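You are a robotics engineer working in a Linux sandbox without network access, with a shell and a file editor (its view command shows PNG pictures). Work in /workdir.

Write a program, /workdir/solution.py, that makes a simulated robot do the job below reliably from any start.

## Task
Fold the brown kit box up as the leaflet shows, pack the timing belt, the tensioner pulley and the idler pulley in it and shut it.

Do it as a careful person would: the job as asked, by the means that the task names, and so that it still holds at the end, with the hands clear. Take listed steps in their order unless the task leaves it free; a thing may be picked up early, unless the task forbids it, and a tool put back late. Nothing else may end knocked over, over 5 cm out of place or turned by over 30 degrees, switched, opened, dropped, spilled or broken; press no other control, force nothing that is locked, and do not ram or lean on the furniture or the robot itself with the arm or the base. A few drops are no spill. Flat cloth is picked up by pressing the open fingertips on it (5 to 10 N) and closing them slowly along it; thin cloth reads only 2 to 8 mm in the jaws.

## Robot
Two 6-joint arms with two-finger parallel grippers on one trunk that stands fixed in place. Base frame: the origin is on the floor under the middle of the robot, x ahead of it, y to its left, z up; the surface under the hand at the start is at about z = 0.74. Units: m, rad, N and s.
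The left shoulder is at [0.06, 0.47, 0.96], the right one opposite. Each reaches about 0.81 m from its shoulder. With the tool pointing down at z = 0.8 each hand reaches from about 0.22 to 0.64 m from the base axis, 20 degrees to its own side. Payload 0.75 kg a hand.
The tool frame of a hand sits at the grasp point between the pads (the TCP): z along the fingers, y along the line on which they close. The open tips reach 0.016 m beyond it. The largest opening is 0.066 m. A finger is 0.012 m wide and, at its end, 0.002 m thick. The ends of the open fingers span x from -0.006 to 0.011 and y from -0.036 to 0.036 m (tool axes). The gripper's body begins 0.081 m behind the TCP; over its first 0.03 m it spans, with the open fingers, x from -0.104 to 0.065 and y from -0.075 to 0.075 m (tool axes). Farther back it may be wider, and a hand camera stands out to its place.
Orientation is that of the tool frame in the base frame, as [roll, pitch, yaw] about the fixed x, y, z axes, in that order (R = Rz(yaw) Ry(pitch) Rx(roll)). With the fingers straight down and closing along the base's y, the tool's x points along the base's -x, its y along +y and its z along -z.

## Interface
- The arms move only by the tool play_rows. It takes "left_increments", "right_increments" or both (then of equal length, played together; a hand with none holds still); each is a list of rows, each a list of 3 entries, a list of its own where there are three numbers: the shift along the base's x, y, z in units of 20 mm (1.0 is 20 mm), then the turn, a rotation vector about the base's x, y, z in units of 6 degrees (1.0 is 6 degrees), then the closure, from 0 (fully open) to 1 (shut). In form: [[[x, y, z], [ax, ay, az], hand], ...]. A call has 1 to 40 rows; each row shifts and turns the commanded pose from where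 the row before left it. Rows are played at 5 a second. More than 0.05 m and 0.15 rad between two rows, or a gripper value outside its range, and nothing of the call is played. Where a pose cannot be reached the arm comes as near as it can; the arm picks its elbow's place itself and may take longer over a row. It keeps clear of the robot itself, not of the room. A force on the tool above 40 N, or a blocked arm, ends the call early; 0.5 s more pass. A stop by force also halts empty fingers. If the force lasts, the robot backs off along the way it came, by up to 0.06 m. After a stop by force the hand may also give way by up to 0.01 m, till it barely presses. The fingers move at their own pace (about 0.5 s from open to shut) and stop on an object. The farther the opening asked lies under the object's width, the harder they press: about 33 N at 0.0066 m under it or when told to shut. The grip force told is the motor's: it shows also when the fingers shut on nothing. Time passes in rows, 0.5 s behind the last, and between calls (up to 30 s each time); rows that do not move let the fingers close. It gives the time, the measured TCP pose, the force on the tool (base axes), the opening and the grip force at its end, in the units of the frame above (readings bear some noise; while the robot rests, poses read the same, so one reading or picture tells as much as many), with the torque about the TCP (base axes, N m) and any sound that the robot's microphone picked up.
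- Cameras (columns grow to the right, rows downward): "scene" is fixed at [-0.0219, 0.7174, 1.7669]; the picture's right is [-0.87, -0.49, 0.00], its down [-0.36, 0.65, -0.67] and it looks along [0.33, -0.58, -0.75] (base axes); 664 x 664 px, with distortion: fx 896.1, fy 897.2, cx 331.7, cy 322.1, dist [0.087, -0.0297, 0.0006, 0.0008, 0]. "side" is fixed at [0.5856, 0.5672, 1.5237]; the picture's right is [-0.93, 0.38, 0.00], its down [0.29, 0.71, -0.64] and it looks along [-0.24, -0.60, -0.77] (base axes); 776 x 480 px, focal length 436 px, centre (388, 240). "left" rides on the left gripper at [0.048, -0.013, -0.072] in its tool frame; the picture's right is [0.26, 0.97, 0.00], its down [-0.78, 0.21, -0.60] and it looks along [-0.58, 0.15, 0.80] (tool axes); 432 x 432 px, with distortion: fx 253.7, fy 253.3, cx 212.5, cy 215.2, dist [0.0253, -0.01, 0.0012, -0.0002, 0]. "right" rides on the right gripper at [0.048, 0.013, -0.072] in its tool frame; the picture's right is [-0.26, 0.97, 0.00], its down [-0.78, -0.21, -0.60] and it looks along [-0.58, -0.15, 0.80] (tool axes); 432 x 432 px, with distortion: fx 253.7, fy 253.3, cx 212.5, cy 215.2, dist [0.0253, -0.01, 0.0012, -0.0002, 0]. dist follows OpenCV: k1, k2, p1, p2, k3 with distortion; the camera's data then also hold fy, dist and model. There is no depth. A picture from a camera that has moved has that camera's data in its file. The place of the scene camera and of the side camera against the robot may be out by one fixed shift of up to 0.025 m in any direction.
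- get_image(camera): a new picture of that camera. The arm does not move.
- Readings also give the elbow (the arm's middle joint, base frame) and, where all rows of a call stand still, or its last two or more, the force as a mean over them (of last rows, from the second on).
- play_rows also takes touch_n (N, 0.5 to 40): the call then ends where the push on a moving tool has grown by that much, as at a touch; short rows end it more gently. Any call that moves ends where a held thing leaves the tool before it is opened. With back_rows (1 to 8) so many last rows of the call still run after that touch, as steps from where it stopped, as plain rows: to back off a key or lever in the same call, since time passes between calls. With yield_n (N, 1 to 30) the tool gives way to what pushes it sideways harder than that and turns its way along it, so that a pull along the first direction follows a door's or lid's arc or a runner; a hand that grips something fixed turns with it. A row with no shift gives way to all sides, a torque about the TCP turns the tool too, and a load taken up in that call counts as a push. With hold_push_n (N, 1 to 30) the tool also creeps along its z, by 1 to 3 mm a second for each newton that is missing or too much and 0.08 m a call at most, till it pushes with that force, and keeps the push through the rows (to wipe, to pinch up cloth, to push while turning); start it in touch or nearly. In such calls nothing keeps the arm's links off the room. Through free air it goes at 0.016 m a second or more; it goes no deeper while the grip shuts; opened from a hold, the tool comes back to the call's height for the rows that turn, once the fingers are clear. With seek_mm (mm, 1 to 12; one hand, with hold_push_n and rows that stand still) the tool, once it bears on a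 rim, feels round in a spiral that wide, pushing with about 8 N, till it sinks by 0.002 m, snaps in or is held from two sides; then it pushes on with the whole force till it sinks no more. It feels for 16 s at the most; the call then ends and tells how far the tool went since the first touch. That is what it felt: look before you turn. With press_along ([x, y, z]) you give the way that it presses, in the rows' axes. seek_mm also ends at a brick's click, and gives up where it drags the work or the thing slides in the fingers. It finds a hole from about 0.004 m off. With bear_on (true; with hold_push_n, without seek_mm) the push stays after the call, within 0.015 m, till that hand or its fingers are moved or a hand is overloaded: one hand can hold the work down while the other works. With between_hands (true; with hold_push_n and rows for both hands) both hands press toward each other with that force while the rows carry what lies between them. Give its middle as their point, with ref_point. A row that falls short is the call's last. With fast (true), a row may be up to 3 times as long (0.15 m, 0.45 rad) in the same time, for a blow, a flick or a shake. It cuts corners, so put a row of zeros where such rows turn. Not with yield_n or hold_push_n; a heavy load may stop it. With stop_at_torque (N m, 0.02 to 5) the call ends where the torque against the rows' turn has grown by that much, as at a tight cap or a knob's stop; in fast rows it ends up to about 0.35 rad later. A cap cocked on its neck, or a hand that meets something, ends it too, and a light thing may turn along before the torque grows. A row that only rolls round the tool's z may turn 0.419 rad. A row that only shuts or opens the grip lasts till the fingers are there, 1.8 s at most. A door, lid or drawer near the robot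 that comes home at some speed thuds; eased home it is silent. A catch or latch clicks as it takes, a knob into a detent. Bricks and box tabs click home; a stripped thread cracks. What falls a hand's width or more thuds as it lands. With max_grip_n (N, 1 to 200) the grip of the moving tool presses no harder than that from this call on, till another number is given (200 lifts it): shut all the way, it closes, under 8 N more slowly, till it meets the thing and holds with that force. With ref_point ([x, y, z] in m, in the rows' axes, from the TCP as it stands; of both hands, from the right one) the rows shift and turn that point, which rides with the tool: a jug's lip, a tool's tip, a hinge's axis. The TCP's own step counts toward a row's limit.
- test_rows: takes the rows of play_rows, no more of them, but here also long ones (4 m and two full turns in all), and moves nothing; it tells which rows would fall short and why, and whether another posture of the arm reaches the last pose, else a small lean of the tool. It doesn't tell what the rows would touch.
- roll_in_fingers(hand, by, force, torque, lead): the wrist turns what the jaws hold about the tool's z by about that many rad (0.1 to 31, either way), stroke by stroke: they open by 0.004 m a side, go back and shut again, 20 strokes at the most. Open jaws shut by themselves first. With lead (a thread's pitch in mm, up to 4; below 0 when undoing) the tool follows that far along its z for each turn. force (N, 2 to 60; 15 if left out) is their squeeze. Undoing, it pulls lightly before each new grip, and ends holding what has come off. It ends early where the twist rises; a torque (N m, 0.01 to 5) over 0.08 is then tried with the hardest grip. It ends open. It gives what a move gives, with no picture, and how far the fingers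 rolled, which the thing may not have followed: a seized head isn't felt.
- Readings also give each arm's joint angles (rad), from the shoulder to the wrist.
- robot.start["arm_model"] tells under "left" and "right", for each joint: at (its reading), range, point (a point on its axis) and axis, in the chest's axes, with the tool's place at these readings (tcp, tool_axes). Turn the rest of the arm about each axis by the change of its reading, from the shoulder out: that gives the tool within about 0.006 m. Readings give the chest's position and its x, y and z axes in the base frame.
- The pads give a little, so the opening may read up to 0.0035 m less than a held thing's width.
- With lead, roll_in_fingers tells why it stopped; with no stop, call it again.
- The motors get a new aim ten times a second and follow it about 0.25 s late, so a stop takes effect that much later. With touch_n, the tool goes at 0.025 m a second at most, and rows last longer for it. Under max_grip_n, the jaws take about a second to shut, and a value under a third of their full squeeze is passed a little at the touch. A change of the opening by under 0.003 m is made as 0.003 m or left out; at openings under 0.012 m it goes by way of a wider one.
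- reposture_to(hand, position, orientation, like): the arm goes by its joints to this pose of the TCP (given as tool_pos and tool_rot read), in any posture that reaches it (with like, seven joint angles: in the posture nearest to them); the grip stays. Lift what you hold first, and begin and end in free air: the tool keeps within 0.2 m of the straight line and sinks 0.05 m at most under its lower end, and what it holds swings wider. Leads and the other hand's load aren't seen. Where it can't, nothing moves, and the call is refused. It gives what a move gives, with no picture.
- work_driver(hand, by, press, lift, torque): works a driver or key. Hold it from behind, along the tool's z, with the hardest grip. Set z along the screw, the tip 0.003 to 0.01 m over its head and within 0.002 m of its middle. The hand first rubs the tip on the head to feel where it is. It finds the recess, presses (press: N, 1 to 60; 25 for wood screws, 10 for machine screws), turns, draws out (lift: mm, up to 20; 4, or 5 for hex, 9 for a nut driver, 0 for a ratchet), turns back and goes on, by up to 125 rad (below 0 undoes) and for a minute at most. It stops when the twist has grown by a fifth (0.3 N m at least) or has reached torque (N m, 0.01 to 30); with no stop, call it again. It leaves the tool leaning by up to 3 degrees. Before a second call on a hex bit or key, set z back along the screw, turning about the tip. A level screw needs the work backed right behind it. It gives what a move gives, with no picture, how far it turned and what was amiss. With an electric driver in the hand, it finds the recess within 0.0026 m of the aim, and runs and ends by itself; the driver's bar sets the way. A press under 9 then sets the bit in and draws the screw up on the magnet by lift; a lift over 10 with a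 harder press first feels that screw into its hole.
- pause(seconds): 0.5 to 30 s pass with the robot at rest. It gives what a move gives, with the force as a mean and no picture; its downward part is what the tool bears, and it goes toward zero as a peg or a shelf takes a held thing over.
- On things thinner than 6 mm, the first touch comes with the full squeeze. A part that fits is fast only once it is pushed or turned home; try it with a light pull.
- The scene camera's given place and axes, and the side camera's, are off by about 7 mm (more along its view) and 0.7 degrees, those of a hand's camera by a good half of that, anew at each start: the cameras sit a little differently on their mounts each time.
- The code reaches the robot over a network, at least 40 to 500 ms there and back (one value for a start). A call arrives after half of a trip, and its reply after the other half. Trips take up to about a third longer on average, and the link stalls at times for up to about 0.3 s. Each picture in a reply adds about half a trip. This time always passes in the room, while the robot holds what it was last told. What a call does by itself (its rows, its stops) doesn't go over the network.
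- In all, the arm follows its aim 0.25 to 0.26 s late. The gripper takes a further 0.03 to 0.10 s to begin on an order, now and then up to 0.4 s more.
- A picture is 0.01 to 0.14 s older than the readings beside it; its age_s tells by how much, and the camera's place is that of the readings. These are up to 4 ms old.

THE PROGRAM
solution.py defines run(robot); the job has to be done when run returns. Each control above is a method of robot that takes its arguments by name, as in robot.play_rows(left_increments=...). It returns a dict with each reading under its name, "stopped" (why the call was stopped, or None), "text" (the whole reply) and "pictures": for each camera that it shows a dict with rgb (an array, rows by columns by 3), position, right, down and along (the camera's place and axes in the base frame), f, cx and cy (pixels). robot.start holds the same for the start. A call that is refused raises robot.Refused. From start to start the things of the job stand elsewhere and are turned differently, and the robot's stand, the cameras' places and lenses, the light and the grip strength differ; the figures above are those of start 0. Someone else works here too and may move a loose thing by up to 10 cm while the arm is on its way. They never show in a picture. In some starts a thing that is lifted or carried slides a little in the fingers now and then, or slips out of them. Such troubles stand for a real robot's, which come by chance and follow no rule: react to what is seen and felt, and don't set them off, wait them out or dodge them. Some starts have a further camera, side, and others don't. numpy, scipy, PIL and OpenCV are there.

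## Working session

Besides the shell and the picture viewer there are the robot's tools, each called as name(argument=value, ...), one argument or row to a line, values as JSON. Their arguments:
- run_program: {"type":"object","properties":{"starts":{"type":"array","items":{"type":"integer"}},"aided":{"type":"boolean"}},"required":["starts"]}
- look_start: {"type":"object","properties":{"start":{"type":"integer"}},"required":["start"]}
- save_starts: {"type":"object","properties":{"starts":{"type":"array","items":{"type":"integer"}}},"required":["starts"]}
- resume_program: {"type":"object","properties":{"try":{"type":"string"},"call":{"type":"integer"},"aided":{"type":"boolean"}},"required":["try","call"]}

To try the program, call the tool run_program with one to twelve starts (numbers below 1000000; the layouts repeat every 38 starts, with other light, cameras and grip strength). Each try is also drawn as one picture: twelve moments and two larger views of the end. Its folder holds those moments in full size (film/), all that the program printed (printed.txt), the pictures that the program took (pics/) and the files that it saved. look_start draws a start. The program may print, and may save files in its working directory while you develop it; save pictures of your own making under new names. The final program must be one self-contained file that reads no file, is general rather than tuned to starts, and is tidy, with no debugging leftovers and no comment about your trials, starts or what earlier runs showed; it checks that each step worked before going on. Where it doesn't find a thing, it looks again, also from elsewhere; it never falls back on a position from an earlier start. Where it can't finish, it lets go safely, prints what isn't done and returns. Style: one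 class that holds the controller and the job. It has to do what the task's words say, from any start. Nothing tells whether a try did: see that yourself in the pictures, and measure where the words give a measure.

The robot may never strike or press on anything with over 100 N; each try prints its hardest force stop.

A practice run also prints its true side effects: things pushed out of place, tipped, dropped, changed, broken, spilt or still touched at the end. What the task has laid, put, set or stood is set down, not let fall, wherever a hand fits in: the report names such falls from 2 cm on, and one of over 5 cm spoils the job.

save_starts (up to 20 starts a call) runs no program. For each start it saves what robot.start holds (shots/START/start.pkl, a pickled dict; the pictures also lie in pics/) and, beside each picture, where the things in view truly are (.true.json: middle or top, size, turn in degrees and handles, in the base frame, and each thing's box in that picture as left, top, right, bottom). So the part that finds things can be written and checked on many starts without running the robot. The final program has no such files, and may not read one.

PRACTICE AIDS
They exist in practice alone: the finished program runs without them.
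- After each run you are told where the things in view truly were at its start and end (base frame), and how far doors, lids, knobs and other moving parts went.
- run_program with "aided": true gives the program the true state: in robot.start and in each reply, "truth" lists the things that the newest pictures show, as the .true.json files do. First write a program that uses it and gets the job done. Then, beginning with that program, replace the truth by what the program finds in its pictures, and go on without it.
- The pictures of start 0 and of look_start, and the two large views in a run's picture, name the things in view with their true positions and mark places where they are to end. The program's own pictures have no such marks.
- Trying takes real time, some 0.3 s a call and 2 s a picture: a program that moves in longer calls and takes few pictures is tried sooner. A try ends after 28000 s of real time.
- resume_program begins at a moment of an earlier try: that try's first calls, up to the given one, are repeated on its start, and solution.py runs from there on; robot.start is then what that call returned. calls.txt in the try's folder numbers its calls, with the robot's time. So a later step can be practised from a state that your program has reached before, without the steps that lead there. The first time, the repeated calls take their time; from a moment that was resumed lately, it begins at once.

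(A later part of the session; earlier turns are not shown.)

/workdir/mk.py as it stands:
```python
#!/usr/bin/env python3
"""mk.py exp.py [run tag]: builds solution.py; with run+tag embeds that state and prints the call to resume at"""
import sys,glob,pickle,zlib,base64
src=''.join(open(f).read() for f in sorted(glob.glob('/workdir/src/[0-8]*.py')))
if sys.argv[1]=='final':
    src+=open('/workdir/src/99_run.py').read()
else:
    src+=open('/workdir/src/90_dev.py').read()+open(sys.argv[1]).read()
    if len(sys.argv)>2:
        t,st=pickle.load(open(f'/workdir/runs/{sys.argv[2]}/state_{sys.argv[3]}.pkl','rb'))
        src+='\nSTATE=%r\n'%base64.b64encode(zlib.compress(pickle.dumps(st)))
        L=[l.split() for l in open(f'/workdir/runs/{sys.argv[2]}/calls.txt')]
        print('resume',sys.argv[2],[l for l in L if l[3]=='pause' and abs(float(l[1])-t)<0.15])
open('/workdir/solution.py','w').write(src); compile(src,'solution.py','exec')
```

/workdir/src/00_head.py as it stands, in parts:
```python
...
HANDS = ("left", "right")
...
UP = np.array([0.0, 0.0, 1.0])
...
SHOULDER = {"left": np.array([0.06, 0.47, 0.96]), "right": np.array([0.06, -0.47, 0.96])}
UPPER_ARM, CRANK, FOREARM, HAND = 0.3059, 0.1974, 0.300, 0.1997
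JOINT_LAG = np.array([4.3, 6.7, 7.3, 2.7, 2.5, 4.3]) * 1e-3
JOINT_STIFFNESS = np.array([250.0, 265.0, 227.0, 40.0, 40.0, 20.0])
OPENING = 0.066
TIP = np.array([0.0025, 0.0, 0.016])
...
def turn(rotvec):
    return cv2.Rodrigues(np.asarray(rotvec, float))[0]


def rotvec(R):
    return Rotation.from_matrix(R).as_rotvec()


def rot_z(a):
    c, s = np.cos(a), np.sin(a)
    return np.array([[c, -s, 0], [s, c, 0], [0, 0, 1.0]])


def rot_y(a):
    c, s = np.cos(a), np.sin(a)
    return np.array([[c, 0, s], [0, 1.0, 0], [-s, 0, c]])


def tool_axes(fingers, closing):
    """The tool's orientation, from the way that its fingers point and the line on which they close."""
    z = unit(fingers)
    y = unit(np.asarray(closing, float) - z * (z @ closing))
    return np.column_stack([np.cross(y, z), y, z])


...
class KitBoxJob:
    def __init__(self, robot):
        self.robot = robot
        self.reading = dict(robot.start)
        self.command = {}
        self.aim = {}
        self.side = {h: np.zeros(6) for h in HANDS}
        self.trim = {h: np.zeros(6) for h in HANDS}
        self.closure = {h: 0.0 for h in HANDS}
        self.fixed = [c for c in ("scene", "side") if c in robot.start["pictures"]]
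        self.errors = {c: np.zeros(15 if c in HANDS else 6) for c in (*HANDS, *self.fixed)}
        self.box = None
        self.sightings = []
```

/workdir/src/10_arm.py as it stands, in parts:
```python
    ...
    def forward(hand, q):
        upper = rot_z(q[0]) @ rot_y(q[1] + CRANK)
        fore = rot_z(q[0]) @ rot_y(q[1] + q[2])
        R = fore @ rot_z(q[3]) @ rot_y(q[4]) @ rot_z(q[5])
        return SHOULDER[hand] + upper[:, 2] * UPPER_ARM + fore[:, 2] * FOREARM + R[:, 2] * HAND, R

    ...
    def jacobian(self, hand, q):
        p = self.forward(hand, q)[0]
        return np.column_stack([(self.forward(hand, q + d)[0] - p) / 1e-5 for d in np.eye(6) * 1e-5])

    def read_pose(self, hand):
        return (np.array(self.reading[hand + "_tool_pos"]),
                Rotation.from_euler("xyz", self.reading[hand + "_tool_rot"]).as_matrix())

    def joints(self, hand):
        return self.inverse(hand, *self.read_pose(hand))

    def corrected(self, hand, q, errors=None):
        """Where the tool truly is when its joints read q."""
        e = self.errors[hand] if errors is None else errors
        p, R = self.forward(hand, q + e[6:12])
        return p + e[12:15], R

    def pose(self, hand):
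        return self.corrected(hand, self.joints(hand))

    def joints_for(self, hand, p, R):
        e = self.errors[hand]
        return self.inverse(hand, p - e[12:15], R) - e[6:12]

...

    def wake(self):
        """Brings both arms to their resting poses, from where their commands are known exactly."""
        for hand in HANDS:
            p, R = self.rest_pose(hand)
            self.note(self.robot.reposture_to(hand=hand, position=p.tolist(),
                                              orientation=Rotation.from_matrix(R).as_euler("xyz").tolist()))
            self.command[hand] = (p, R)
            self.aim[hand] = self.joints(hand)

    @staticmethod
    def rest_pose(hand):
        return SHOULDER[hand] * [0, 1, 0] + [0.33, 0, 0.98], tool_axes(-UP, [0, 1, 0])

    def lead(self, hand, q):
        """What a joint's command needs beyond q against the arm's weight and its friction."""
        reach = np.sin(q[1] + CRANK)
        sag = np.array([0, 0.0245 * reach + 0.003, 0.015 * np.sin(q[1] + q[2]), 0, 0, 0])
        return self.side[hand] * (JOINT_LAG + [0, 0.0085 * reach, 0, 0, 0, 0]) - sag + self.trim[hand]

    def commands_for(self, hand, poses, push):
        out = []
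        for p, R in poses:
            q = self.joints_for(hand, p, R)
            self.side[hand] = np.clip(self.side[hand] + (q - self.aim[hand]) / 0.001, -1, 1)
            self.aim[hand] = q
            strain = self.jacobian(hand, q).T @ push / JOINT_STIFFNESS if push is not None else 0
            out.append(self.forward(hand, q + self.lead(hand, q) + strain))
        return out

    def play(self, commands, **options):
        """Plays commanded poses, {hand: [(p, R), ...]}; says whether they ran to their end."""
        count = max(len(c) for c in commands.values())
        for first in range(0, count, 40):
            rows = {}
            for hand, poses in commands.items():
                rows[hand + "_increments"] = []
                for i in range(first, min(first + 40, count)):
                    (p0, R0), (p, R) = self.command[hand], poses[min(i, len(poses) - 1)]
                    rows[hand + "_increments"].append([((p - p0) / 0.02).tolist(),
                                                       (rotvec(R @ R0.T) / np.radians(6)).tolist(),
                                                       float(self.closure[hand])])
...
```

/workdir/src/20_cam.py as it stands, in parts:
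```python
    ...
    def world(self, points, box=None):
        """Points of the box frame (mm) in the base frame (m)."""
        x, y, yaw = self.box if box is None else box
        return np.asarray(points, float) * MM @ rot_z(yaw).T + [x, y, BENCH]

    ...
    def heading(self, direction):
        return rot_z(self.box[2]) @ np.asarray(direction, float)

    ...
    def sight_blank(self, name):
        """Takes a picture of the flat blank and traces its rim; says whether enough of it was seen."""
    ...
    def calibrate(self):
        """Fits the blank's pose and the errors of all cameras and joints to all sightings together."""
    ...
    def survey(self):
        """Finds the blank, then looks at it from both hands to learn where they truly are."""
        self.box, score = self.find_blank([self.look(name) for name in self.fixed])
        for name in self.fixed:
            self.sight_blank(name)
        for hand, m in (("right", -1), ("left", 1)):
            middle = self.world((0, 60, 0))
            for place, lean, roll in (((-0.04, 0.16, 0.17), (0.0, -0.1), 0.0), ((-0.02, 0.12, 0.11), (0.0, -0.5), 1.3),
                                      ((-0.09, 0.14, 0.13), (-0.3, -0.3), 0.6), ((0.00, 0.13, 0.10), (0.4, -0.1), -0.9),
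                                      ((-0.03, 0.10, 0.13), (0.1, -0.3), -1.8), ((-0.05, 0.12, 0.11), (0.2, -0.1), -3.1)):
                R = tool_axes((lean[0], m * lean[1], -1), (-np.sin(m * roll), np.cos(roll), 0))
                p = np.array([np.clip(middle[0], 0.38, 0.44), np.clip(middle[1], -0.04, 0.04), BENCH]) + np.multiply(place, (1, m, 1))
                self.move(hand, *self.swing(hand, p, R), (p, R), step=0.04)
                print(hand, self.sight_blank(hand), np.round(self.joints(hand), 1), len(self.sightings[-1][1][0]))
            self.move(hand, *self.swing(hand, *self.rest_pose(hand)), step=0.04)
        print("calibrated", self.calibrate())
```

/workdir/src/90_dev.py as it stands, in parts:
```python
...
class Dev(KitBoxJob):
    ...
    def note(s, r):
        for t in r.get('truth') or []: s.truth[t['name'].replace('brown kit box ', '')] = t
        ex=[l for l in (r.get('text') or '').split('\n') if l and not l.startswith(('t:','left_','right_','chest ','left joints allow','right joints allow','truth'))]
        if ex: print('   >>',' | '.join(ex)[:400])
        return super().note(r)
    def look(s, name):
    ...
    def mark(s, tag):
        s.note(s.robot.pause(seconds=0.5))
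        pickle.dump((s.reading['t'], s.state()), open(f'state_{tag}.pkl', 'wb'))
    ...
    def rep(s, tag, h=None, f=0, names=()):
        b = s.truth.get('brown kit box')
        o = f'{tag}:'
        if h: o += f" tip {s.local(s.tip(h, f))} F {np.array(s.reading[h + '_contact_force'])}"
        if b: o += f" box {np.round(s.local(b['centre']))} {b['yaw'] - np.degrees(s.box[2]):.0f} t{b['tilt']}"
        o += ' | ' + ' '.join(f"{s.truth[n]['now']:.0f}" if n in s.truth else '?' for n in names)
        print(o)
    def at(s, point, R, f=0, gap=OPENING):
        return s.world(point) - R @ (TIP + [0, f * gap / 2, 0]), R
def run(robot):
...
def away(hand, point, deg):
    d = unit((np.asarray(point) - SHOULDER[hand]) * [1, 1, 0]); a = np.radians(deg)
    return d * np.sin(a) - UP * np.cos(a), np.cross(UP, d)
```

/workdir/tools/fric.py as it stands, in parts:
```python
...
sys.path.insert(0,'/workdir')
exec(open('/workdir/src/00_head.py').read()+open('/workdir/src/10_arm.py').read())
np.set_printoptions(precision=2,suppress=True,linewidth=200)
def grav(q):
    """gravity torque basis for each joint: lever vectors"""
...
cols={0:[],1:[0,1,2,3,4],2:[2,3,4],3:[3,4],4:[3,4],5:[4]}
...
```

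```bash
cd /workdir && cat > /tmp/a.py <<'EOF'
import pickle,numpy as np
np.set_printoptions(precision=1,suppress=True,linewidth=200,floatmode='fixed')
L=pickle.load(open('/workdir/runs/013_start1/log.pkl','rb'))
f=lambda v:' '.join('%7.1f'%x for x in v)
for h in ('right',):
  for a,c in zip(L[9:50],L[10:]):
    print('%2d'%c[1],'%5.1f'%(c[3]-a[3]),f((c[4][h][0]-a[4][h][0])*1e3),'|',f((c[4][h][0]-c[4][h][1])*1e3),'|',np.array(c[4][h][2]))
EOF
python3 /tmp/a.py
```

```text
38   8.2   768.2   193.4  -554.0 -1091.9    48.1  2398.7 |     3.1    -1.7   -18.8    -2.3     0.4     8.3 | [-2.5 -4.0  0.9]
 5   1.7    28.7    29.9    31.4   -38.5   -38.0   -36.2 |     7.5    -2.3    -4.2    -6.2     1.1    -3.6 | [1.4 0.2 1.8]
 5   1.6   -13.2     0.5    13.2    18.1    18.9    24.8 |    -6.2    -7.7    -0.0     0.6     1.0     7.7 | [1.4 1.2 1.9]
 3   1.3   -13.6   -25.3    -5.4    40.9   -18.6    -3.4 |    -6.6   -26.1    -6.7     3.9    -7.1     1.2 | [ 0.7  1.9 -2.2]
 3   1.3     8.1    25.9    -7.7   -18.4    33.9    -4.8 |     1.6    -2.6   -15.2     0.7    -1.8    -3.1 | [-3.1 -3.0 -0.2]
 5   1.6    -8.9     1.3    -6.2     1.5    -1.0    -5.3 |    -5.1    -6.3   -12.4    -4.0    -6.5     1.2 | [-2.8 -3.0  0.3]
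 3   1.3     3.5    -6.1   -16.7    15.3   -14.8    -5.1 |    -1.2   -13.3   -11.4     1.5    -8.2    -4.0 | [-2.0 -2.7 -0.4]
 5   1.7   -46.3    -8.7     3.5    38.2    26.4   -39.7 |    -9.8   -20.6    -7.8     3.8    -4.3   -10.2 | [-1.2  0.1 -2.0]
 1   1.0     0.0     0.0     0.0     0.0     0.0     0.0 |    -9.7   -20.4    -7.3     3.7    -5.0    -9.9 | [ 0.1 -0.2 -0.6]
10   2.7     0.0     0.0     0.0     0.0     0.0     0.0 |    -8.9   -21.0    -5.1     3.6    -6.5    -9.0 | [-1.8  0.0 -1.2]
17   4.1  -170.3   171.5   -98.5  -957.8  -471.5   655.6 |    -5.4    -5.7   -13.3   -18.0    -7.1    19.5 | [-3.1 -2.2  1.6]
 2   1.1     1.8    -0.7    -1.9    -2.2    -6.6     7.1 |    -2.5    -8.6   -10.0   -16.6    -4.3    21.5 | [-3.6 -2.3  2.1]
 3   1.4     6.3    -9.0     6.9   -23.1   -21.1   -14.6 |     3.0   -18.0    -3.3   -16.1    -3.7    17.3 | [3.0 1.3 0.4]
 5   1.6    -6.1    -4.8     6.7     0.4    -7.7     9.4 |    -1.7   -21.9    -1.9    -3.3    -0.0     6.2 | [ 3.9  3.1 -0.3]
 5   1.7    -8.5    15.2     4.5    10.8   -24.0   -21.3 |    -8.5    -6.7    -0.2    -5.0    -8.3    -1.6 | [0.0 0.4 1.8]
 5   1.6   -12.8     9.8   -13.9    -7.4   -23.7    19.9 |    -6.9    -6.1   -14.6    -4.4    -2.5     8.9 | [-2.5 -1.9  2.0]
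 3   1.4   -16.9    -7.2     9.0     4.8   -18.9   -11.6 |    -7.0   -13.2    -5.7   -14.2    -5.5    15.6 | [ 0.1 -0.6  1.2]
 3   1.3     7.4     4.0    -6.0     2.7    -9.5     8.4 |     0.5   -10.6    -9.3     0.5    -5.6     4.6 | [-0.5 -0.3  1.1]
 1   0.9     0.0     0.0     0.0     0.0     0.0     0.0 |     0.9   -10.5    -9.8     4.6    -3.8    -0.5 | [-0.1 -1.3  1.7]
10   2.6     0.0     0.0     0.0     0.0     0.0     0.0 |     0.6   -10.7   -10.0     5.5    -3.9    -1.7 | [0.4 0.0 1.4]
18   4.3    10.7   -55.7  -153.9   997.5   682.6  -113.9 |     5.5   -29.3    -6.0     4.6   -10.0    -4.7 | [ 0.5 -0.3 -2.9]
 3   1.3     1.0    23.0   -26.4   -31.7    34.4   -17.5 |     5.8    -6.5   -13.8    -4.4    -1.9    -7.2 | [-4.3 -3.3 -0.2]
 3   1.2    -2.6     1.5     2.0     7.5     4.4    -5.3 |     3.9    -7.3    -9.0    -2.8    -8.5    -1.8 | [-4.3 -3.1 -0.2]
 5   1.7     2.6     2.6     6.9    13.6    19.8   -23.0 |     6.4    -9.8    -2.5    -1.6    -1.3     1.2 | [ 0.0 -1.2  1.5]
 3   1.3    -4.0     1.0    -6.2    -0.2    -2.8    -0.1 |     2.0    -9.1    -8.3    -1.9    -7.0     1.7 | [-1.9 -1.5  0.5]
 2   1.1   -25.0    -9.2     6.5   -14.5     0.4    14.2 |    -1.8   -17.7    -4.1    -3.4    -1.0     9.5 | [ 3.7  2.2 -0.3]
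 2   1.2    24.1    10.9   -16.9   -24.3     6.3    16.9 |     7.0    -8.1   -13.7    -2.6    -4.6    10.3 | [-2.4 -2.0  0.6]
 3   1.3     4.2    -4.4     2.3     5.9     5.9    -4.4 |     8.2   -11.9   -12.2     0.9    -1.0     2.2 | [-3.4 -3.1  0.2]
 1   0.9     0.0     0.0     0.0     0.0     0.0     0.0 |     7.8   -12.1   -11.5     0.9    -1.5     1.8 | [-3.0 -1.4 -0.8]
10   2.6     0.0     0.0     0.0     0.0     0.0     0.0 |     7.3   -11.7   -10.8     1.7    -2.0     1.0 | [-2.0 -2.2  0.4]
21   4.9   425.2   -17.8   463.0 -1143.0  -138.8   377.5 |     9.1   -24.1     3.8   -13.9    -0.4    11.8 | [ 2.8  3.6 -1.9]
 2   1.1   -13.7   -15.8   -19.2    11.4   -35.7   -26.5 |    -3.1   -26.4    -7.4    -7.4     0.2    11.3 | [ 0.2  0.7 -2.1]
 2   1.1   -44.9    21.2    29.4    17.5    -2.8   -28.6 |    -5.1    -5.0     4.6    -3.9    -2.0     2.0 | [ 1.1  0.3 -0.2]
 3   1.3     5.8    -6.0    -1.4    25.0    12.3    -3.8 |     2.1   -10.9    -0.8    -1.2     3.6     4.7 | [1.7 0.4 0.0]
 5   1.6    -9.4    30.6   -29.1   -18.0    28.4   -19.0 |    -4.7    -4.6   -13.8    -7.8     6.0    -2.8 | [-2.8 -3.2  1.8]
 3   1.3     1.9    -8.5    -3.2     2.3    -8.7   -12.8 |    -2.1   -14.1    -9.9    -6.7    -5.3    -4.3 | [-2.0 -1.5  0.1]
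 2   1.0    -2.8    -2.5    -3.9     1.6     9.4    -7.4 |    -4.8   -16.2   -13.4    -5.2     4.1    -1.4 | [-1.4 -1.2 -1.7]
 5   1.7   -15.7     3.6    13.9     7.9   -24.1    -0.3 |    -6.4   -11.4    -0.4    -3.8    -3.0     2.1 | [-0.6  0.3 -0.1]
 1   0.8     0.0     0.0     0.0     0.0     0.0     0.0 |    -6.2   -11.9     0.6    -5.9    -3.3     2.6 | [-0.6  1.4 -0.3]
10   2.7     0.0     0.0     0.0     0.0     0.0     0.0 |    -5.4   -11.7    -0.2    -5.0    -2.7     2.1 | [ 0.0  0.6 -0.3]
40   8.7  -437.3  -369.7   177.9  1298.8  -472.0 -2681.5 |    -5.4   -21.4     2.4     9.7   -10.3   -12.0 | [ 3.9  3.3 -1.2]
```

```bash
cd /workdir && cat > /tmp/a.py <<'EOF'
import sys; sys.argv=['x']
exec(open('/workdir/tools/fric.py').read())
K=KitBoxJob
def J6(h,q):
    p,R=K.forward(h,q); out=[]
    for d in np.eye(6)*1e-6:
        p2,R2=K.forward(h,q+d); out.append(np.r_[p2-p,rotvec(R2@R.T)]/1e-6)
    return np.array(out).T
for run in ('013_start1','013_start4'):
  L=pickle.load(open(f'/workdir/runs/{run}/log.pkl','rb'))
  for h in HANDS:
    E=np.array([l[4][h][0]-l[4][h][1] for l in L])*1e3
    Js=[J6(h,l[4][h][1]) for l in L]
    T=np.array([J.T@np.r_[l[4][h][2],l[4][h][3]] for J,l in zip(Js,L)])
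    G=np.array([grav(l[4][h][1]) for l in L])
    Q=np.array([l[4][h][1] for l in L]); dQ=np.diff(Q,axis=0,prepend=Q[:1])
    res=np.zeros_like(E)
    for j in range(6):
        A=np.c_[G[:,j][:,cols[j]],T[:,j],np.ones(len(L))]
        x=np.linalg.lstsq(A,E[:,j],rcond=None)[0]; res[:,j]=E[:,j]-A@x
        m=np.abs(dQ[:,j])>0.004
        print(run,h,j,x,'rms %.2f'%res[:,j].std(),' fric torque %.2f +- %.2f'%(np.mean(T[m,j]*np.sign(dQ[m,j])),np.std(T[m,j]*np.sign(dQ[m,j]))))
    C=np.array([J@r for J,r in zip(Js,res)]); print('cart',C.std(0))
    print(np.corrcoef(res.T))
EOF
python3 /tmp/a.py
```

```text
013_start1 left 0 [-5.44 -0.03] rms 5.34  fric torque -0.13 +- 0.31
013_start1 left 1 [-24.66  -8.73  -6.58 -32.72   2.2   -5.98  15.93] rms 6.72  fric torque -0.18 +- 0.56
013_start1 left 2 [-6.14 -4.58 -0.58 -4.92 -1.11] rms 3.78  fric torque -1.32 +- 0.52
013_start1 left 3 [-8.26  0.19 -3.37 -1.7 ] rms 5.36  fric torque -0.01 +- 0.14
013_start1 left 4 [-7.07  3.17 -1.98  2.  ] rms 4.18  fric torque 0.04 +- 0.70
013_start1 left 5 [  2.5  -67.95   2.17] rms 7.30  fric torque -0.04 +- 0.03
cart [1.64 1.89 2.87 4.82 7.25 6.5 ]
[[ 1.   -0.02  0.01 -0.19  0.04  0.14]
 [-0.02  1.   -0.12  0.15  0.29 -0.11]
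 [ 0.01 -0.12  1.   -0.07 -0.46 -0.02]
 [-0.19  0.15 -0.07  1.    0.02 -0.87]
 [ 0.04  0.29 -0.46  0.02  1.    0.1 ]
 [ 0.14 -0.11 -0.02 -0.87  0.1   1.  ]]
013_start1 right 0 [-6.6   2.74] rms 6.30  fric torque -0.13 +- 0.28
013_start1 right 1 [-26.83 -64.65  -4.45 -13.28   6.48  -7.46  66.77] rms 5.76  fric torque -0.38 +- 0.57
013_start1 right 2 [-6.2  -3.94  0.17 -5.06  2.29] rms 3.79  fric torque -1.11 +- 0.40
013_start1 right 3 [-18.26   3.35  -2.09   0.54] rms 5.27  fric torque 0.01 +- 0.18
013_start1 right 4 [-9.58  0.24 -1.13 -3.51] rms 3.90  fric torque 0.03 +- 0.53
013_start1 right 5 [  5.51 -77.98   2.94] rms 7.82  fric torque -0.04 +- 0.04
cart [1.71 2.01 2.44 4.66 6.27 6.54]
[[ 1.   -0.22  0.39 -0.25 -0.15  0.32]
 [-0.22  1.   -0.08  0.03  0.15 -0.12]
 [ 0.39 -0.08  1.   -0.14 -0.44  0.21]
 [-0.25  0.03 -0.14  1.    0.08 -0.79]
 [-0.15  0.15 -0.44  0.08  1.   -0.1 ]
 [ 0.32 -0.12  0.21 -0.79 -0.1   1.  ]]
013_start4 left 0 [-7.06  0.19] rms 4.46  fric torque -0.21 +- 0.28
013_start4 left 1 [-8.6  -3.13 -9.09 -9.16  0.36 -8.75  5.9 ] rms 6.35  fric torque -0.39 +- 0.52
013_start4 left 2 [  1.88  11.99  -0.8   -4.52 -17.37] rms 4.47  fric torque -1.14 +- 0.48
013_start4 left 3 [-9.41 -2.38 -5.13  0.22] rms 5.62  fric torque 0.01 +- 0.15
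013_start4 left 4 [-6.03 -1.71 -0.34  0.45] rms 4.34  fric torque 0.05 +- 0.53
013_start4 left 5 [  1.27 -58.89  -1.35] rms 7.19  fric torque -0.03 +- 0.04
cart [1.57 1.66 2.73 4.67 6.63 5.73]
[[ 1.    0.   -0.02 -0.24 -0.1   0.2 ]
 [ 0.    1.   -0.25  0.04  0.26 -0.06]
 [-0.02 -0.25  1.   -0.19 -0.56  0.15]
 [-0.24  0.04 -0.19  1.    0.04 -0.85]
 [-0.1   0.26 -0.56  0.04  1.   -0.04]
 [ 0.2  -0.06  0.15 -0.85 -0.04  1.  ]]
013_start4 right 0 [-6.07  0.45] rms 5.09  fric torque -0.15 +- 0.35
013_start4 right 1 [ -5.45  -1.97  18.44  -8.24  -1.96  -6.24 -22.57] rms 6.10  fric torque -0.31 +- 0.54
013_start4 right 2 [-13.4   -1.18   0.59  -5.03  -0.18] rms 4.20  fric torque -1.32 +- 0.41
013_start4 right 3 [ 3.03 -2.04 -6.84  0.6 ] rms 4.89  fric torque 0.00 +- 0.17
013_start4 right 4 [-1.75 -1.45 -0.66  2.52] rms 4.12  fric torque 0.09 +- 0.67
013_start4 right 5 [  1.56 -40.24   1.27] rms 6.85  fric torque -0.04 +- 0.05
cart [1.82 1.83 2.78 4.1  6.68 6.21]
[[ 1.   -0.03  0.   -0.17  0.13  0.21]
 [-0.03  1.   -0.02  0.06  0.15 -0.11]
 [ 0.   -0.02  1.    0.21 -0.59 -0.11]
 [-0.17  0.06  0.21  1.   -0.24 -0.74]
 [ 0.13  0.15 -0.59 -0.24  1.    0.09]
 [ 0.21 -0.11 -0.11 -0.74  0.09  1.  ]]
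```

```bash
cd /workdir && cat > /tmp/a.py <<'EOF'
import sys; sys.argv=['x']
exec(open('/workdir/tools/fric.py').read())
K=KitBoxJob
def J6(h,q):
    p,R=K.forward(h,q); out=[]
    for d in np.eye(6)*1e-6:
        p2,R2=K.forward(h,q+d); out.append(np.r_[p2-p,rotvec(R2@R.T)]/1e-6)
    return np.array(out).T
for run in ('013_start1','013_start4'):
  L=pickle.load(open(f'/workdir/runs/{run}/log.pkl','rb'))
  for h in HANDS:
    C=np.array([l[4][h][0] for l in L])*1e3;Q=np.array([l[4][h][1] for l in L])*1e3
    Js=np.array([J6(h,l[4][h][1]) for l in L]); G=np.array([grav(l[4][h][1]) for l in L])
    def pred(x):
        sag=np.zeros_like(Q); sag[:,1]=G[:,1]@x[:5]; sag[:,2]=G[:,2,2:]@x[5:8]; sag[:,3]=G[:,3,3:]@x[8:10]; sag[:,4]=G[:,4,3:]@x[10:12]; sag[:,5]=G[:,5,4]*x[12]
        lag=np.abs(x[13:19])+x[19]*np.abs(sag)
        return np.clip(Q[:-1],(C+sag-lag)[1:],(C+sag+lag)[1:])-Q[1:]
    def r(x):
        c=np.einsum('nij,nj->ni',Js[1:],pred(x)); return (c*[1,1,1,.2,.2,.2]).ravel()
    x0=np.r_[14,0,10,4,1,10,4,1,8,2,8,2,2,5,5,5,2,2,2,0.2]
    f=least_squares(lambda x:np.r_[r(x),(x-x0)/5],x0)
    c=np.einsum('nij,nj->ni',Js[1:],pred(f.x))
    print(run,h,f.x); print('   cart',c.std(0),'joint',pred(f.x).std(0),'autocorr',[round(np.corrcoef(c[1:,k],c[:-1,k])[0,1],2) for k in range(6)])
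    ph=np.arange(1,len(L))%10
    print('   by phase',np.array([np.sqrt((c[ph==k,:3]**2).sum(1).mean()) for k in range(10)]),np.array([np.sqrt((c[ph==k,3:]**2).sum(1).mean()) for k in range(10)]))
    e=pred(f.x)
    for j in range(3):
        m=np.abs(np.diff(Q[:,j]))>3; q=Q[1:,j][m]/1e3; y=e[m,j]; sg=np.sign(np.diff(Q[:,j]))[m]
        for nm,yy in (('plain',y),('signed',y*sg)):
            ks=np.arange(1,3000,0.5); a=np.abs(np.exp(1j*np.outer(ks,q))@(yy-yy.mean()))/len(q)*2
            print('     j',j,nm,'peak k',ks[a.argmax()],'amp %.2f'%a.max(),'std %.2f'%yy.std(),end=';')
        print()
EOF
python3 /tmp/a.py
```

```text
013_start1 left [16.96  0.11 11.53  3.02 -1.37  8.53  2.86  1.55  5.88  0.56  6.1   0.01 -1.65  5.8   1.41  5.28  1.63  0.99  3.95  0.46]
   cart [0.67 0.62 0.58 2.52 2.77 3.08] joint [2.34 1.62 2.55 4.75 3.79 6.17] autocorr [np.float64(0.04), np.float64(0.14), np.float64(-0.05), np.float64(0.16), np.float64(0.17), np.float64(-0.03)]
   by phase [1.1  1.26 1.3  1.12 1.09 1.11 1.2  1.05 0.79 0.71] [5.04 4.99 5.68 4.39 5.22 5.61 4.62 4.97 4.58 4.43]
     j 0 plain peak k 10.5 amp 1.71 std 2.96;     j 0 signed peak k 277.0 amp 1.90 std 2.97;
     j 1 plain peak k 38.0 amp 1.78 std 2.28;     j 1 signed peak k 1704.5 amp 1.51 std 2.26;
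     j 2 plain peak k 877.5 amp 1.97 std 3.36;     j 2 signed peak k 1465.0 amp 2.01 std 3.37;
013_start1 right [13.21  0.45 11.06  6.46 -1.82  7.1  -0.77  1.68 12.05 -2.12  3.84 -4.84 -5.02  6.67  4.33  5.74  1.4   1.21  5.51  0.35]
   cart [0.85 0.97 0.61 3.07 2.74 3.88] joint [3.33 1.85 2.46 4.92 3.92 5.92] autocorr [np.float64(0.38), np.float64(0.33), np.float64(-0.01), np.float64(0.16), np.float64(0.38), np.float64(0.17)]
   by phase [2.05 1.77 1.53 1.79 1.64 1.93 1.66 1.62 0.92 0.8 ] [5.46 4.97 6.52 6.63 5.99 6.33 5.97 6.08 5.07 4.6 ]
     j 0 plain peak k 16.5 amp 2.81 std 3.85;     j 0 signed peak k 2394.0 amp 3.95 std 5.24;
     j 1 plain peak k 2824.5 amp 2.08 std 2.74;     j 1 signed peak k 832.5 amp 1.97 std 2.84;
     j 2 plain peak k 2845.5 amp 2.04 std 3.36;     j 2 signed peak k 594.0 amp 2.14 std 3.30;
013_start4 left [18.15 -0.24  6.32  0.74  0.62 14.61  1.29 -1.17  7.58 -0.26  7.12  1.8   0.88  5.45  4.62  1.97  1.4   1.1   4.41  0.44]
   cart [0.79 0.78 0.73 2.82 2.83 3.24] joint [1.86 1.8  3.47 5.16 3.7  6.36] autocorr [np.float64(0.28), np.float64(0.09), np.float64(0.15), np.float64(0.36), np.float64(0.27), np.float64(0.23)]
   by phase [1.71 1.29 1.23 1.4  1.45 1.25 1.6  1.36 0.91 0.86] [4.43 5.02 5.52 5.39 5.23 4.86 4.59 6.4  5.31 4.7 ]
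     j 0 plain peak k 555.5 amp 1.29 std 2.36;     j 0 signed peak k 165.0 amp 1.32 std 2.32;
     j 1 plain peak k 121.5 amp 1.93 std 2.70;     j 1 signed peak k 2500.5 amp 1.81 std 2.69;
     j 2 plain peak k 39.5 amp 3.70 std 4.60;     j 2 signed peak k 1647.5 amp 3.03 std 4.51;
013_start4 right [14.85  1.12  5.76  7.87 -2.02 14.09  1.17 -0.25  6.61 -0.16  1.82  2.75  1.4   5.91  5.05  4.46  1.33  1.53  4.71  0.29]
   cart [0.72 0.69 0.69 2.44 3.09 3.38] joint [2.18 1.95 2.58 4.91 3.56 5.81] autocorr [np.float64(0.4), np.float64(0.31), np.float64(0.2), np.float64(0.1), np.float64(0.22), np.float64(0.11)]
   by phase [1.23 1.33 1.2  1.18 1.3  1.58 1.2  1.47 1.13 0.84] [4.51 5.04 6.01 6.2  5.84 6.18 5.99 5.7  4.37 4.08]
     j 0 plain peak k 1196.5 amp 1.49 std 2.72;     j 0 signed peak k 1243.0 amp 1.98 std 2.87;
     j 1 plain peak k 1768.5 amp 1.75 std 2.55;     j 1 signed peak k 2898.5 amp 1.73 std 2.75;
     j 2 plain peak k 1752.0 amp 2.33 std 3.27;     j 2 signed peak k 983.5 amp 2.07 std 3.31;
```

```bash
cd /workdir && cat > /tmp/a.py <<'EOF'
import sys; sys.argv=['x']
exec(open('/workdir/tools/fric.py').read())
K=KitBoxJob
def J6(h,q):
    p,R=K.forward(h,q); out=[]
    for d in np.eye(6)*1e-6:
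        p2,R2=K.forward(h,q+d); out.append(np.r_[p2-p,rotvec(R2@R.T)]/1e-6)
    return np.array(out).T
D=[]
for run in ('013_start1','013_start4'):
  L=pickle.load(open(f'/workdir/runs/{run}/log.pkl','rb'))
  for h in HANDS:
    D.append((np.array([l[4][h][0] for l in L])*1e3,np.array([l[4][h][1] for l in L])*1e3,np.array([J6(h,l[4][h][1]) for l in L]),np.array([grav(l[4][h][1]) for l in L])))
def pred(x,d,mode):
    C,Q,Js,G=d
    sag=np.zeros_like(Q); sag[:,1]=G[:,1][:,[0,2,3]]@x[:3]; sag[:,2]=G[:,2,2:4]@x[3:5]; sag[:,3]=G[:,3,3]*x[5]; sag[:,4]=G[:,4,3]*x[6]
    lag=np.abs(x[7:13])+x[13]*np.abs(sag)
    if mode==0: P=np.clip(Q[:-1],(C+sag-lag)[1:],(C+sag+lag)[1:])
    else:
        P=[Q[0]]
        for i in range(1,len(Q)): P.append(np.clip(P[-1],C[i]+sag[i]-lag[i],C[i]+sag[i]+lag[i]))
        P=np.array(P[1:])
    return np.einsum('nij,nj->ni',Js[1:],P-Q[1:])
x0=np.r_[15,8,4,11,2,8,5,6,4,4,1.5,1.2,4.5,0.4]
for mode in (0,1):
    f=least_squares(lambda x:np.concatenate([(pred(x,d,mode)*[1,1,1,.15,.15,.15]).ravel() for d in D]+[(x-x0)/5]),x0)
    print(f.x)
    for d in D:
        c=pred(f.x,d,mode); print('  mean',c.mean(0),'std',c.std(0),'diffstd',np.diff(c,axis=0).std(0)/1.41)
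EOF
python3 /tmp/a.py
```

```text
[16.65 10.46  3.24 10.15  2.97  6.88  3.64  5.88  3.02  4.12  1.33  1.44  4.78  0.45]
  mean [-0.32  0.    0.03 -0.9   0.18 -0.67] std [0.72 0.65 0.7  2.65 3.01 3.17] diffstd [0.72 0.57 0.7  2.44 2.69 3.23]
  mean [-0.45  0.69 -0.33  1.7  -1.45 -0.83] std [1.06 0.95 0.9  2.96 3.44 3.98] diffstd [0.86 0.76 0.82 2.82 2.55 3.38]
  mean [ 0.43 -0.28 -0.13  0.04  0.4   0.31] std [0.93 0.84 0.96 2.93 3.39 3.17] diffstd [0.79 0.79 0.84 2.32 2.71 2.87]
  mean [ 0.09 -0.15  0.39 -0.51  1.56 -1.02] std [0.86 0.71 0.84 2.61 3.27 3.37] diffstd [0.7  0.6  0.74 2.34 2.97 3.19]
[17.27  9.7   2.82 11.25  0.25  6.54  3.88  5.43  2.68  2.64  1.28  1.25  3.76  0.44]
  mean [-0.53  0.15  0.25 -1.03 -0.05 -0.52] std [0.86 0.73 0.77 2.79 3.2  3.11] diffstd [0.72 0.53 0.63 2.32 2.64 2.78]
  mean [-1.23  0.8  -0.76  1.37 -0.45 -0.45] std [1.12 1.04 0.75 2.93 2.69 3.34] diffstd [0.54 0.46 0.49 2.47 2.05 2.63]
  mean [ 0.79 -0.51 -0.44  0.17  0.7   0.31] std [1.04 1.02 0.98 3.04 3.01 3.47] diffstd [0.57 0.73 0.64 2.25 2.36 2.8 ]
  mean [ 0.47  0.05  0.91  0.14  0.47 -1.22] std [0.92 0.85 0.93 2.75 2.99 3.58] diffstd [0.62 0.57 0.64 2.33 2.63 2.94]
```

```bash
cd /workdir && python3 - <<'EOF'
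import re
s=open('src/10_arm.py').read()
a=s.index('    def wake(self):')
s=s[:a]+'''    def wake(self):
        """Brings both arms to their resting poses, from where their commands are known exactly."""
        for hand in HANDS:
            p, R = self.rest_pose(hand)
            self.note(self.robot.reposture_to(hand=hand, position=p.tolist(),
                                              orientation=Rotation.from_matrix(R).as_euler("xyz").tolist()))
            self.take_stock(hand)
            self.command[hand] = (p, R)

    def take_stock(self, hand):
        """Starts anew from where the hand is."""
        self.command[hand], self.aim[hand] = self.read_pose(hand), self.joints(hand)
        self.slack[hand], self.trim[hand] = np.zeros(6), np.zeros(3)

    @staticmethod
    def rest_pose(hand):
        return SHOULDER[hand] * [0, 1, 0] + [0.33, 0, 0.98], tool_axes(-UP, [0, 1, 0])

    @staticmethod
    def sag(q):
        """How far each joint gives way to the arm's weight."""
        fore = rot_y(q[1] + q[2])
        wrist = fore @ rot_z(q[3])
        lever = np.cross(UP, (wrist @ rot_y(q[4]))[:, 2])
        return 1e-3 * np.array([0, 17.3 * np.sin(q[1] + CRANK) + 9.7 * fore[0, 2] + 2.8 * lever[1], 11.3 * fore[0, 2],
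                                6.5 * lever @ fore[:, 2], 3.9 * lever @ wrist[:, 1], 0])

    def goal(self, hand):
        """The pose at which the hand was last aimed."""
        p, R = self.corrected(hand, self.aim[hand])
        return p - self.trim[hand], R

    def commands_for(self, hand, way):
        """What to command for a way of (position, axes[, push]), against sag and friction and to push so hard."""
        commands = []
        for p, R, *push in way:
            q = self.joints_for(hand, p + self.trim[hand], R)
            self.slack[hand] = np.clip(self.slack[hand] + (q - self.aim[hand]) / 0.001, -1, 1)
            self.aim[hand] = q
            lead = -self.sag(q)
            if push:
                lead += self.jacobian(hand, q).T @ push[0] / JOINT_STIFFNESS
            commands.append(self.forward(hand, q + lead + self.slack[hand] * (JOINT_LAG + 0.44 * np.abs(lead))))
        return commands

    def play(self, commands, **options):
        """Plays commanded poses, {hand: [(p, R), ...]}; says whether they ran to their end."""
        count = max(len(c) for c in commands.values())
        for first in range(0, count, 40):
            rows = {}
            for hand, poses in commands.items():
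                rows[hand + "_increments"] = []
                for i in range(first, min(first + 40, count)):
                    (p0, R0), (p, R) = self.command[hand], poses[min(i, len(poses) - 1)]
                    rows[hand + "_increments"].append([((p - p0) / 0.02).tolist(),
                                                       (rotvec(R @ R0.T) / np.radians(6)).tolist(),
                                                       float(self.closure[hand])])
                    self.command[hand] = (p, R)
            reply = self.note(self.robot.play_rows(**rows, **options))
            if reply["stopped"] or "out of reach" in reply["text"]:
                print("stopped:", reply["stopped"])
                for hand in commands:
                    self.take_stock(hand)
                return False
        return True

    def between(self, hand, poses, step):
        """The way from the hand's goal through these poses, cut into rows."""
        p0, R0 = self.goal(hand)
        way = []
        for p, R, *push in poses:
            w = rotvec(R @ R0.T)
            n = int(max(1, np.ceil(np.linalg.norm(p - p0) / step), np.ceil(np.linalg.norm(w) / 0.12)))
            way += [(p0 + (p - p0) * k / n, turn(w * k / n) @ R0, *push) for k in range(1, n + 1)]
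            p0, R0 = p, R
        return way

    def move(self, hand, *poses, step=0.025, **options):
        return self.play({hand: self.commands_for(hand, self.between(hand, poses, step))}, **options)

    def move_both(self, step=0.025, **ways):
        return self.play({h: self.commands_for(h, self.between(h, way, step)) for h, way in ways.items()})

    def swing(self, hand, p, R):
        """The way to a pose by the joints, for long turns in free air."""
        start, goal = self.joints_for(hand, *self.goal(hand)), self.joints_for(hand, p, R)
        n = int(np.ceil(np.abs((goal - start) / [0.05, 0.05, 0.06, 0.07, 0.07, 0.09]).max())) + 1
        return [self.corrected(hand, start + (goal - start) * k / n) for k in range(1, n + 1)]

    def learn(self, hand, gain=0.7):
        """In free air: takes the hand's miss into the moves to come, and tells its size."""
        miss = self.goal(hand)[0] - self.pose(hand)[0]
        p, R = self.goal(hand)
        self.trim[hand] = np.clip(self.trim[hand] + gain * miss, -0.005, 0.005)
        self.due[hand] = (p, R)
        return np.linalg.norm(miss)

    def set_grip(self, hand, closure, **options):
        self.closure[hand] = closure
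        self.play({hand: [self.command[hand]] * 2}, **options)
'''
# keep the goal explicitly
s=s.replace('''    def goal(self, hand):
        """The pose at which the hand was last aimed."""
        p, R = self.corrected(hand, self.aim[hand])
        return p - self.trim[hand], R

''','')
s=s.replace('self.goal(hand)','self.goal[hand]')
s=s.replace("            self.aim[hand] = q\n            lead","            self.goal[hand], self.aim[hand] = (p, R), q\n            lead")
s=s.replace("self.command[hand], self.aim[hand] = self.read_pose(hand), self.joints(hand)","self.command[hand], self.goal[hand], self.aim[hand] = self.read_pose(hand), self.pose(hand), self.joints(hand)")
s=s.replace('''        p, R = self.goal[hand]
        self.trim[hand] = np.clip(self.trim[hand] + gain * miss, -0.005, 0.005)
        self.due[hand] = (p, R)
''','''        self.trim[hand] = np.clip(self.trim[hand] + gain * miss, -0.005, 0.005)
''')
open('src/10_arm.py','w').write(s)
h=open('src/00_head.py').read()
h=h.replace('[4.3, 6.7, 7.3, 2.7, 2.5, 4.3]','[5.4, 2.7, 2.6, 1.3, 1.3, 3.8]')
h=h.replace('''        self.command = {}
        self.aim = {}
        self.side = {h: np.zeros(6) for h in HANDS}
        self.trim = {h: np.zeros(6) for h in HANDS}
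''','''        self.command, self.goal, self.aim, self.slack, self.trim = {}, {}, {}, {}, {}
''')
open('src/00_head.py','w').write(h)
c=open('src/20_cam.py').read()
c=c.replace("print(hand, self.sight_blank(hand), np.round(self.joints(hand), 1), len(self.sightings[-1][1][0]))","self.sight_blank(hand)")
c=c.replace('''        print("calibrated", self.calibrate())''','''        print("calibrated", self.calibrate(), len(self.sightings))
        for hand in HANDS:
            self.goal[hand] = self.corrected(hand, self.aim[hand])''')
open('src/20_cam.py','w').write(c)
d=open('src/90_dev.py').read()
d=d.replace('''    def at(s, point, R, f=0, gap=OPENING):
        return s.world(point) - R @ (TIP + [0, f * gap / 2, 0]), R''','''    def at(s, point, R, f=0, push=None, gap=OPENING):
        p = s.world(point) - R @ (TIP + [0, f * gap / 2, 0])
        return (p, R) if push is None else (p, R, s.heading(push))''')
open('src/90_dev.py','w').write(d)
EOF
cat > exp/e8.py <<'EOF'
def experiment(s):
    s.wake(); s.survey(); s.mark('cal')
    N=('left side','left front ear','left back ear')
    H=(-50,30)
    RL=tool_axes(*away('left',s.world((*H,0)),20))
    a=np.radians(20); RR=tool_axes(s.heading([0,np.sin(a),-np.cos(a)]),s.heading([0,1,0]))
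    s.closure['left']=1
    U=-117; f=-1
    s.move_both(left=s.swing('left',*s.at((*H,60),RL))+[s.at((*H,12),RL)],right=s.swing('right',*s.at((U,-156,60),RR,f))+[s.at((U,-156,12),RR,f)])
    s.rep('L','left'); s.learn('left'); s.move('left',s.at((*H,4.5),RL)); s.rep('L','left')
    s.move('left',s.at((*H,4.5),RL,0,(0,0,-8)),s.at((*H,4.5),RL,0,(0,0,-12))); s.rep('F','left')
    s.rep('R','right',f,N); s.learn('right')
    s.look('scene')
    for w in (6,2,0.5):
        s.move('right',s.at((U,-156,w),RR,f)); s.rep(w,'right',f,N); s.learn('right',0.5)
    for v in (-152,-149):
        s.move('right',s.at((U,v,0.5),RR,f)); s.rep(v,'right',f,N)
    s.look('right')
    for F in (3,5):
        s.move('right',s.at((U,-149,0.5),RR,f,(0,F,0))); s.rep(F,'right',f,N)
    for ang in (2,5,10,15,20,25,30,35,40,45):
        d=np.array([0,-np.cos(np.radians(ang)),np.sin(np.radians(ang))])
        s.move('right',s.at(np.array([U,-88.2,0.5])+60.8*d,RR,f,-5*d)); s.rep(ang,'right',f,N)
    s.look('right'); s.look('scene')
    s.move('right',s.at(np.array([U,-88.2,0.5])+75*d,RR,f)); s.rep('off','right',f,N)
    for k in range(3):
        s.note(s.robot.pause(seconds=5)); s.rep('wait','right',f,N)
    s.mark('ear')
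EOF
./mk.py exp/e8.py
```

```text
(no output)
```

run_program(
  starts=[1],
  aided=true,
)

```text
start 1: the program ran to its end; ended at 119 s after 62 calls; force stops 0; side effects: kit box is still touched; picture: runs/014_start1/film.png
truly, at the start (base frame, m): brown kit box middle [0.435, -0.091, 0.741], turned -3.0 degrees; timing belt middle [0.381, 0.353, 0.751], turned -1.0 degrees; brown kit box inside top [0.435, -0.089, 0.743], turned -3.0 degrees; tensioner pulley middle [0.606, -0.284, 0.751], turned -124.0 degrees; idler pulley middle [0.423, -0.333, 0.751], turned -152.0 degrees; brown kit box left front ear middle [0.308, -0.201, 0.741], turned to -0.0 degrees (shut 90.0, open 0.0); brown kit box wall top middle [0.427, -0.234, 0.741], turned to -0.0 degrees (shut 90.0, open 0.0); brown kit box front wall middle [0.428, -0.207, 0.741], turned to -0.0 degrees (shut 90.0, open 0.0); brown kit box inner wall middle [0.425, -0.261, 0.741], turned to 0.0 degrees (shut 90.0, open 0.0); brown kit box left side middle [0.315, -0.084, 0.741], turned to 0.0 degrees (shut 90.0, open 0.0); brown kit box left back ear middle [0.322, 0.031, 0.741], turned to 0.0 degrees (shut 90.0, open 0.0); brown kit box right front ear middle [0.549, -0.216, 0.741], turned to -0.0 degrees (shut 90.0, open 0.0); brown kit box left lid wing middle [0.339, 0.145, 0.741], turned to 0.0 degrees (shut 90.0, open 0.0); brown kit box right side middle [0.556, -0.098, 0.741], turned to 0.0 degrees (shut 90.0, open 0.0); brown kit box back wall middle [0.442, 0.024, 0.741], turned to -0.0 degrees (shut 90.0, open 0.0); brown kit box lid middle [0.449, 0.135, 0.741], turned to 0.0 degrees (shut 90.0, open 0.0)
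truly, at the end (base frame, m): brown kit box middle [0.434, -0.09, 0.741], turned -4.0 degrees; timing belt middle [0.381, 0.353, 0.751], turned -1.0 degrees; brown kit box inside top [0.434, -0.088, 0.743], turned -4.0 degrees; tensioner pulley middle [0.606, -0.284, 0.751], turned -124.0 degrees; idler pulley middle [0.423, -0.333, 0.751], turned -152.0 degrees; brown kit box left side middle [0.314, -0.082, 0.742], turned to 0.0 degrees (shut 90.0, open 0.0); brown kit box left front ear middle [0.306, -0.199, 0.742], turned to 1.0 degrees (shut 90.0, open 0.0); brown kit box back wall middle [0.442, 0.026, 0.741], turned to 0.0 degrees (shut 90.0, open 0.0); brown kit box left back ear middle [0.322, 0.033, 0.742], turned to 0.0 degrees (shut 90.0, open 0.0); brown kit box front wall middle [0.426, -0.205, 0.742], turned to 0.0 degrees (shut 90.0, open 0.0); brown kit box wall top middle [0.424, -0.233, 0.742], turned to -0.0 degrees (shut 90.0, open 0.0); brown kit box inner wall middle [0.423, -0.26, 0.742], turned to -0.0 degrees (shut 90.0, open 0.0); brown kit box right side middle [0.555, -0.098, 0.742], turned to 0.0 degrees (shut 90.0, open 0.0); brown kit box right back ear middle [0.562, 0.017, 0.742], turned to 0.0 degrees (shut 90.0, open 0.0); brown kit box lid middle [0.45, 0.136, 0.741], turned to -0.0 degrees (shut 90.0, open 0.0); brown kit box left lid wing middle [0.34, 0.147, 0.742], turned to 0.0 degrees (shut 90.0, open 0.0)
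truly, parts that move: brown kit box left front ear turns from 90 (shut) to 0 (open) degrees: -0 at the start, -0 to 1 on the way, 1 at the end; brown kit box wall top turns from 90 (shut) to 0 (open) degrees: -0 at the start, -0 to -0 on the way, -0 at the end; brown kit box front wall turns from 90 (shut) to 0 (open) degrees: -0 at the start, -0 to -0 on the way, 0 at the end; brown kit box inner wall turns from 90 (shut) to 0 (open) degrees: 0 at the start, 0 to 0 on the way, -0 at the end; brown kit box left side turns from 90 (shut) to 0 (open) degrees: 0 at the start, 0 to 0 on the way, 0 at the end; brown kit box left back ear turns from 90 (shut) to 0 (open) degrees: 0 at the start, 0 to 0 on the way, 0 at the end; brown kit box right front ear turns from 90 (shut) to 0 (open) degrees: -0 at the start, -0 to -0 on the way, -0 at the end; brown kit box left lid wing turns from 90 (shut) to 0 (open) degrees: 0 at the start, 0 to 0 on the way, 0 at the end
calibrated 0.47759753900781926 14
L: tip [-51.7  32.2   9.1] F [-2.3  6.1  2.5] box [4. 0. 1.] 1 t0 | 
L: tip [-49.   27.5   6.3] F [-5.3  8.   2. ] box [4. 0. 1.] 1 t0 | 
F: tip [-49.1  28.4   5.2] F [-0.8  2.1  9. ] box [4. 0. 1.] -0 t0 | 
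R: tip [-118.  -157.5   11.2] F [-0.3 -0.2  1.8] box [4. 0. 1.] -0 t0 | 0 0 0
6: tip [-117.4 -156.2    6.4] F [-2.1 -1.5  1.8] box [4. 0. 1.] -0 t0 | 0 0 0
2: tip [-116.9 -155.3    2.5] F [-2.1 -2.1  2.7] box [4. 0. 1.] -0 t0 | 0 0 0
0.5: tip [-115.2 -155.1    1. ] F [-0.4  0.7  2.5] box [4. 0. 1.] -0 t0 | 0 0 0
-152: tip [-116.1 -153.3    0.2] F [-1.3 -1.4  2.5] box [4. 0. 1.] -0 t0 | 0 0 0
-149: tip [-116.8 -150.6    0.5] F [-1.5 -2.6  0.4] box [4. 0. 1.] -0 t0 | 0 0 0
3: tip [-116.  -148.7    1.5] F [-2.5 -3.   0.9] box [4. 0. 1.] -0 t0 | 0 0 0
5: tip [-116.7 -147.6    1.1] F [-3.5 -6.1  0.9] box [4. 1. 1.] -0 t0 | 0 0 0
2: tip [-115.7 -144.5    5.3] F [ 1.5 -0.2 -3.1] box [3. 1. 1.] -0 t0 | 0 1 0
5: tip [-115.3 -144.5    8.8] F [-1.  -0.7 -3.7] box [3. 1. 1.] -0 t0 | 0 1 0
10: tip [-115.3 -144.3   13.2] F [-0.3 -1.  -3.1] box [3. 1. 1.] -0 t0 | 0 1 0
15: tip [-116.1 -143.6   17.3] F [-1.1 -0.6 -3.3] box [3. 1. 1.] -0 t0 | 0 1 0
20: tip [-116.1 -142.6   22.6] F [-0.1 -0.2 -2.5] box [3. 1. 1.] -0 t0 | 0 1 0
25: tip [-116.1 -140.6   26.5] F [-0.8 -1.2 -4. ] box [3. 1. 1.] -0 t0 | 0 1 0
30: tip [-116.9 -137.6   30.5] F [ 0.3 -0.6 -3.5] box [3. 1. 1.] -0 t0 | 0 1 0
35: tip [-117.6 -135.7   35.2] F [-0.2 -0.7 -3.3] box [3. 1. 1.] -0 t0 | 0 1 0
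40: tip [-117.6 -132.5   38.8] F [ 0.6 -1.1 -3.7] box [3. 1. 1.] -0 t0 | 0 1 0
45: tip [-117.7 -130.4   41.9] F [-0.2 -0.2 -3.8] box [3. 1. 1.] -0 t0 | 0 1 0
off: tip [-115.3 -139.2   54.9] F [ 2.6  3.2 -2.5] box [3. 1. 1.] -0 t0 | 0 1 0
wait: tip [-115.8 -140.3   55.3] F [ 2.1  2.5 -2.1] box [3. 1. 1.] -0 t0 | 0 1 0
wait: tip [-115.9 -140.7   55.4] F [ 2.3  2.3 -2.8] box [3. 1. 1.] -0 t0 | 0 1 0
wait: tip [-115.8 -140.9   55.5] F [ 1.6  2.1 -1.9] box [3. 1. 1.] -0 t0 | 0 1 0
```

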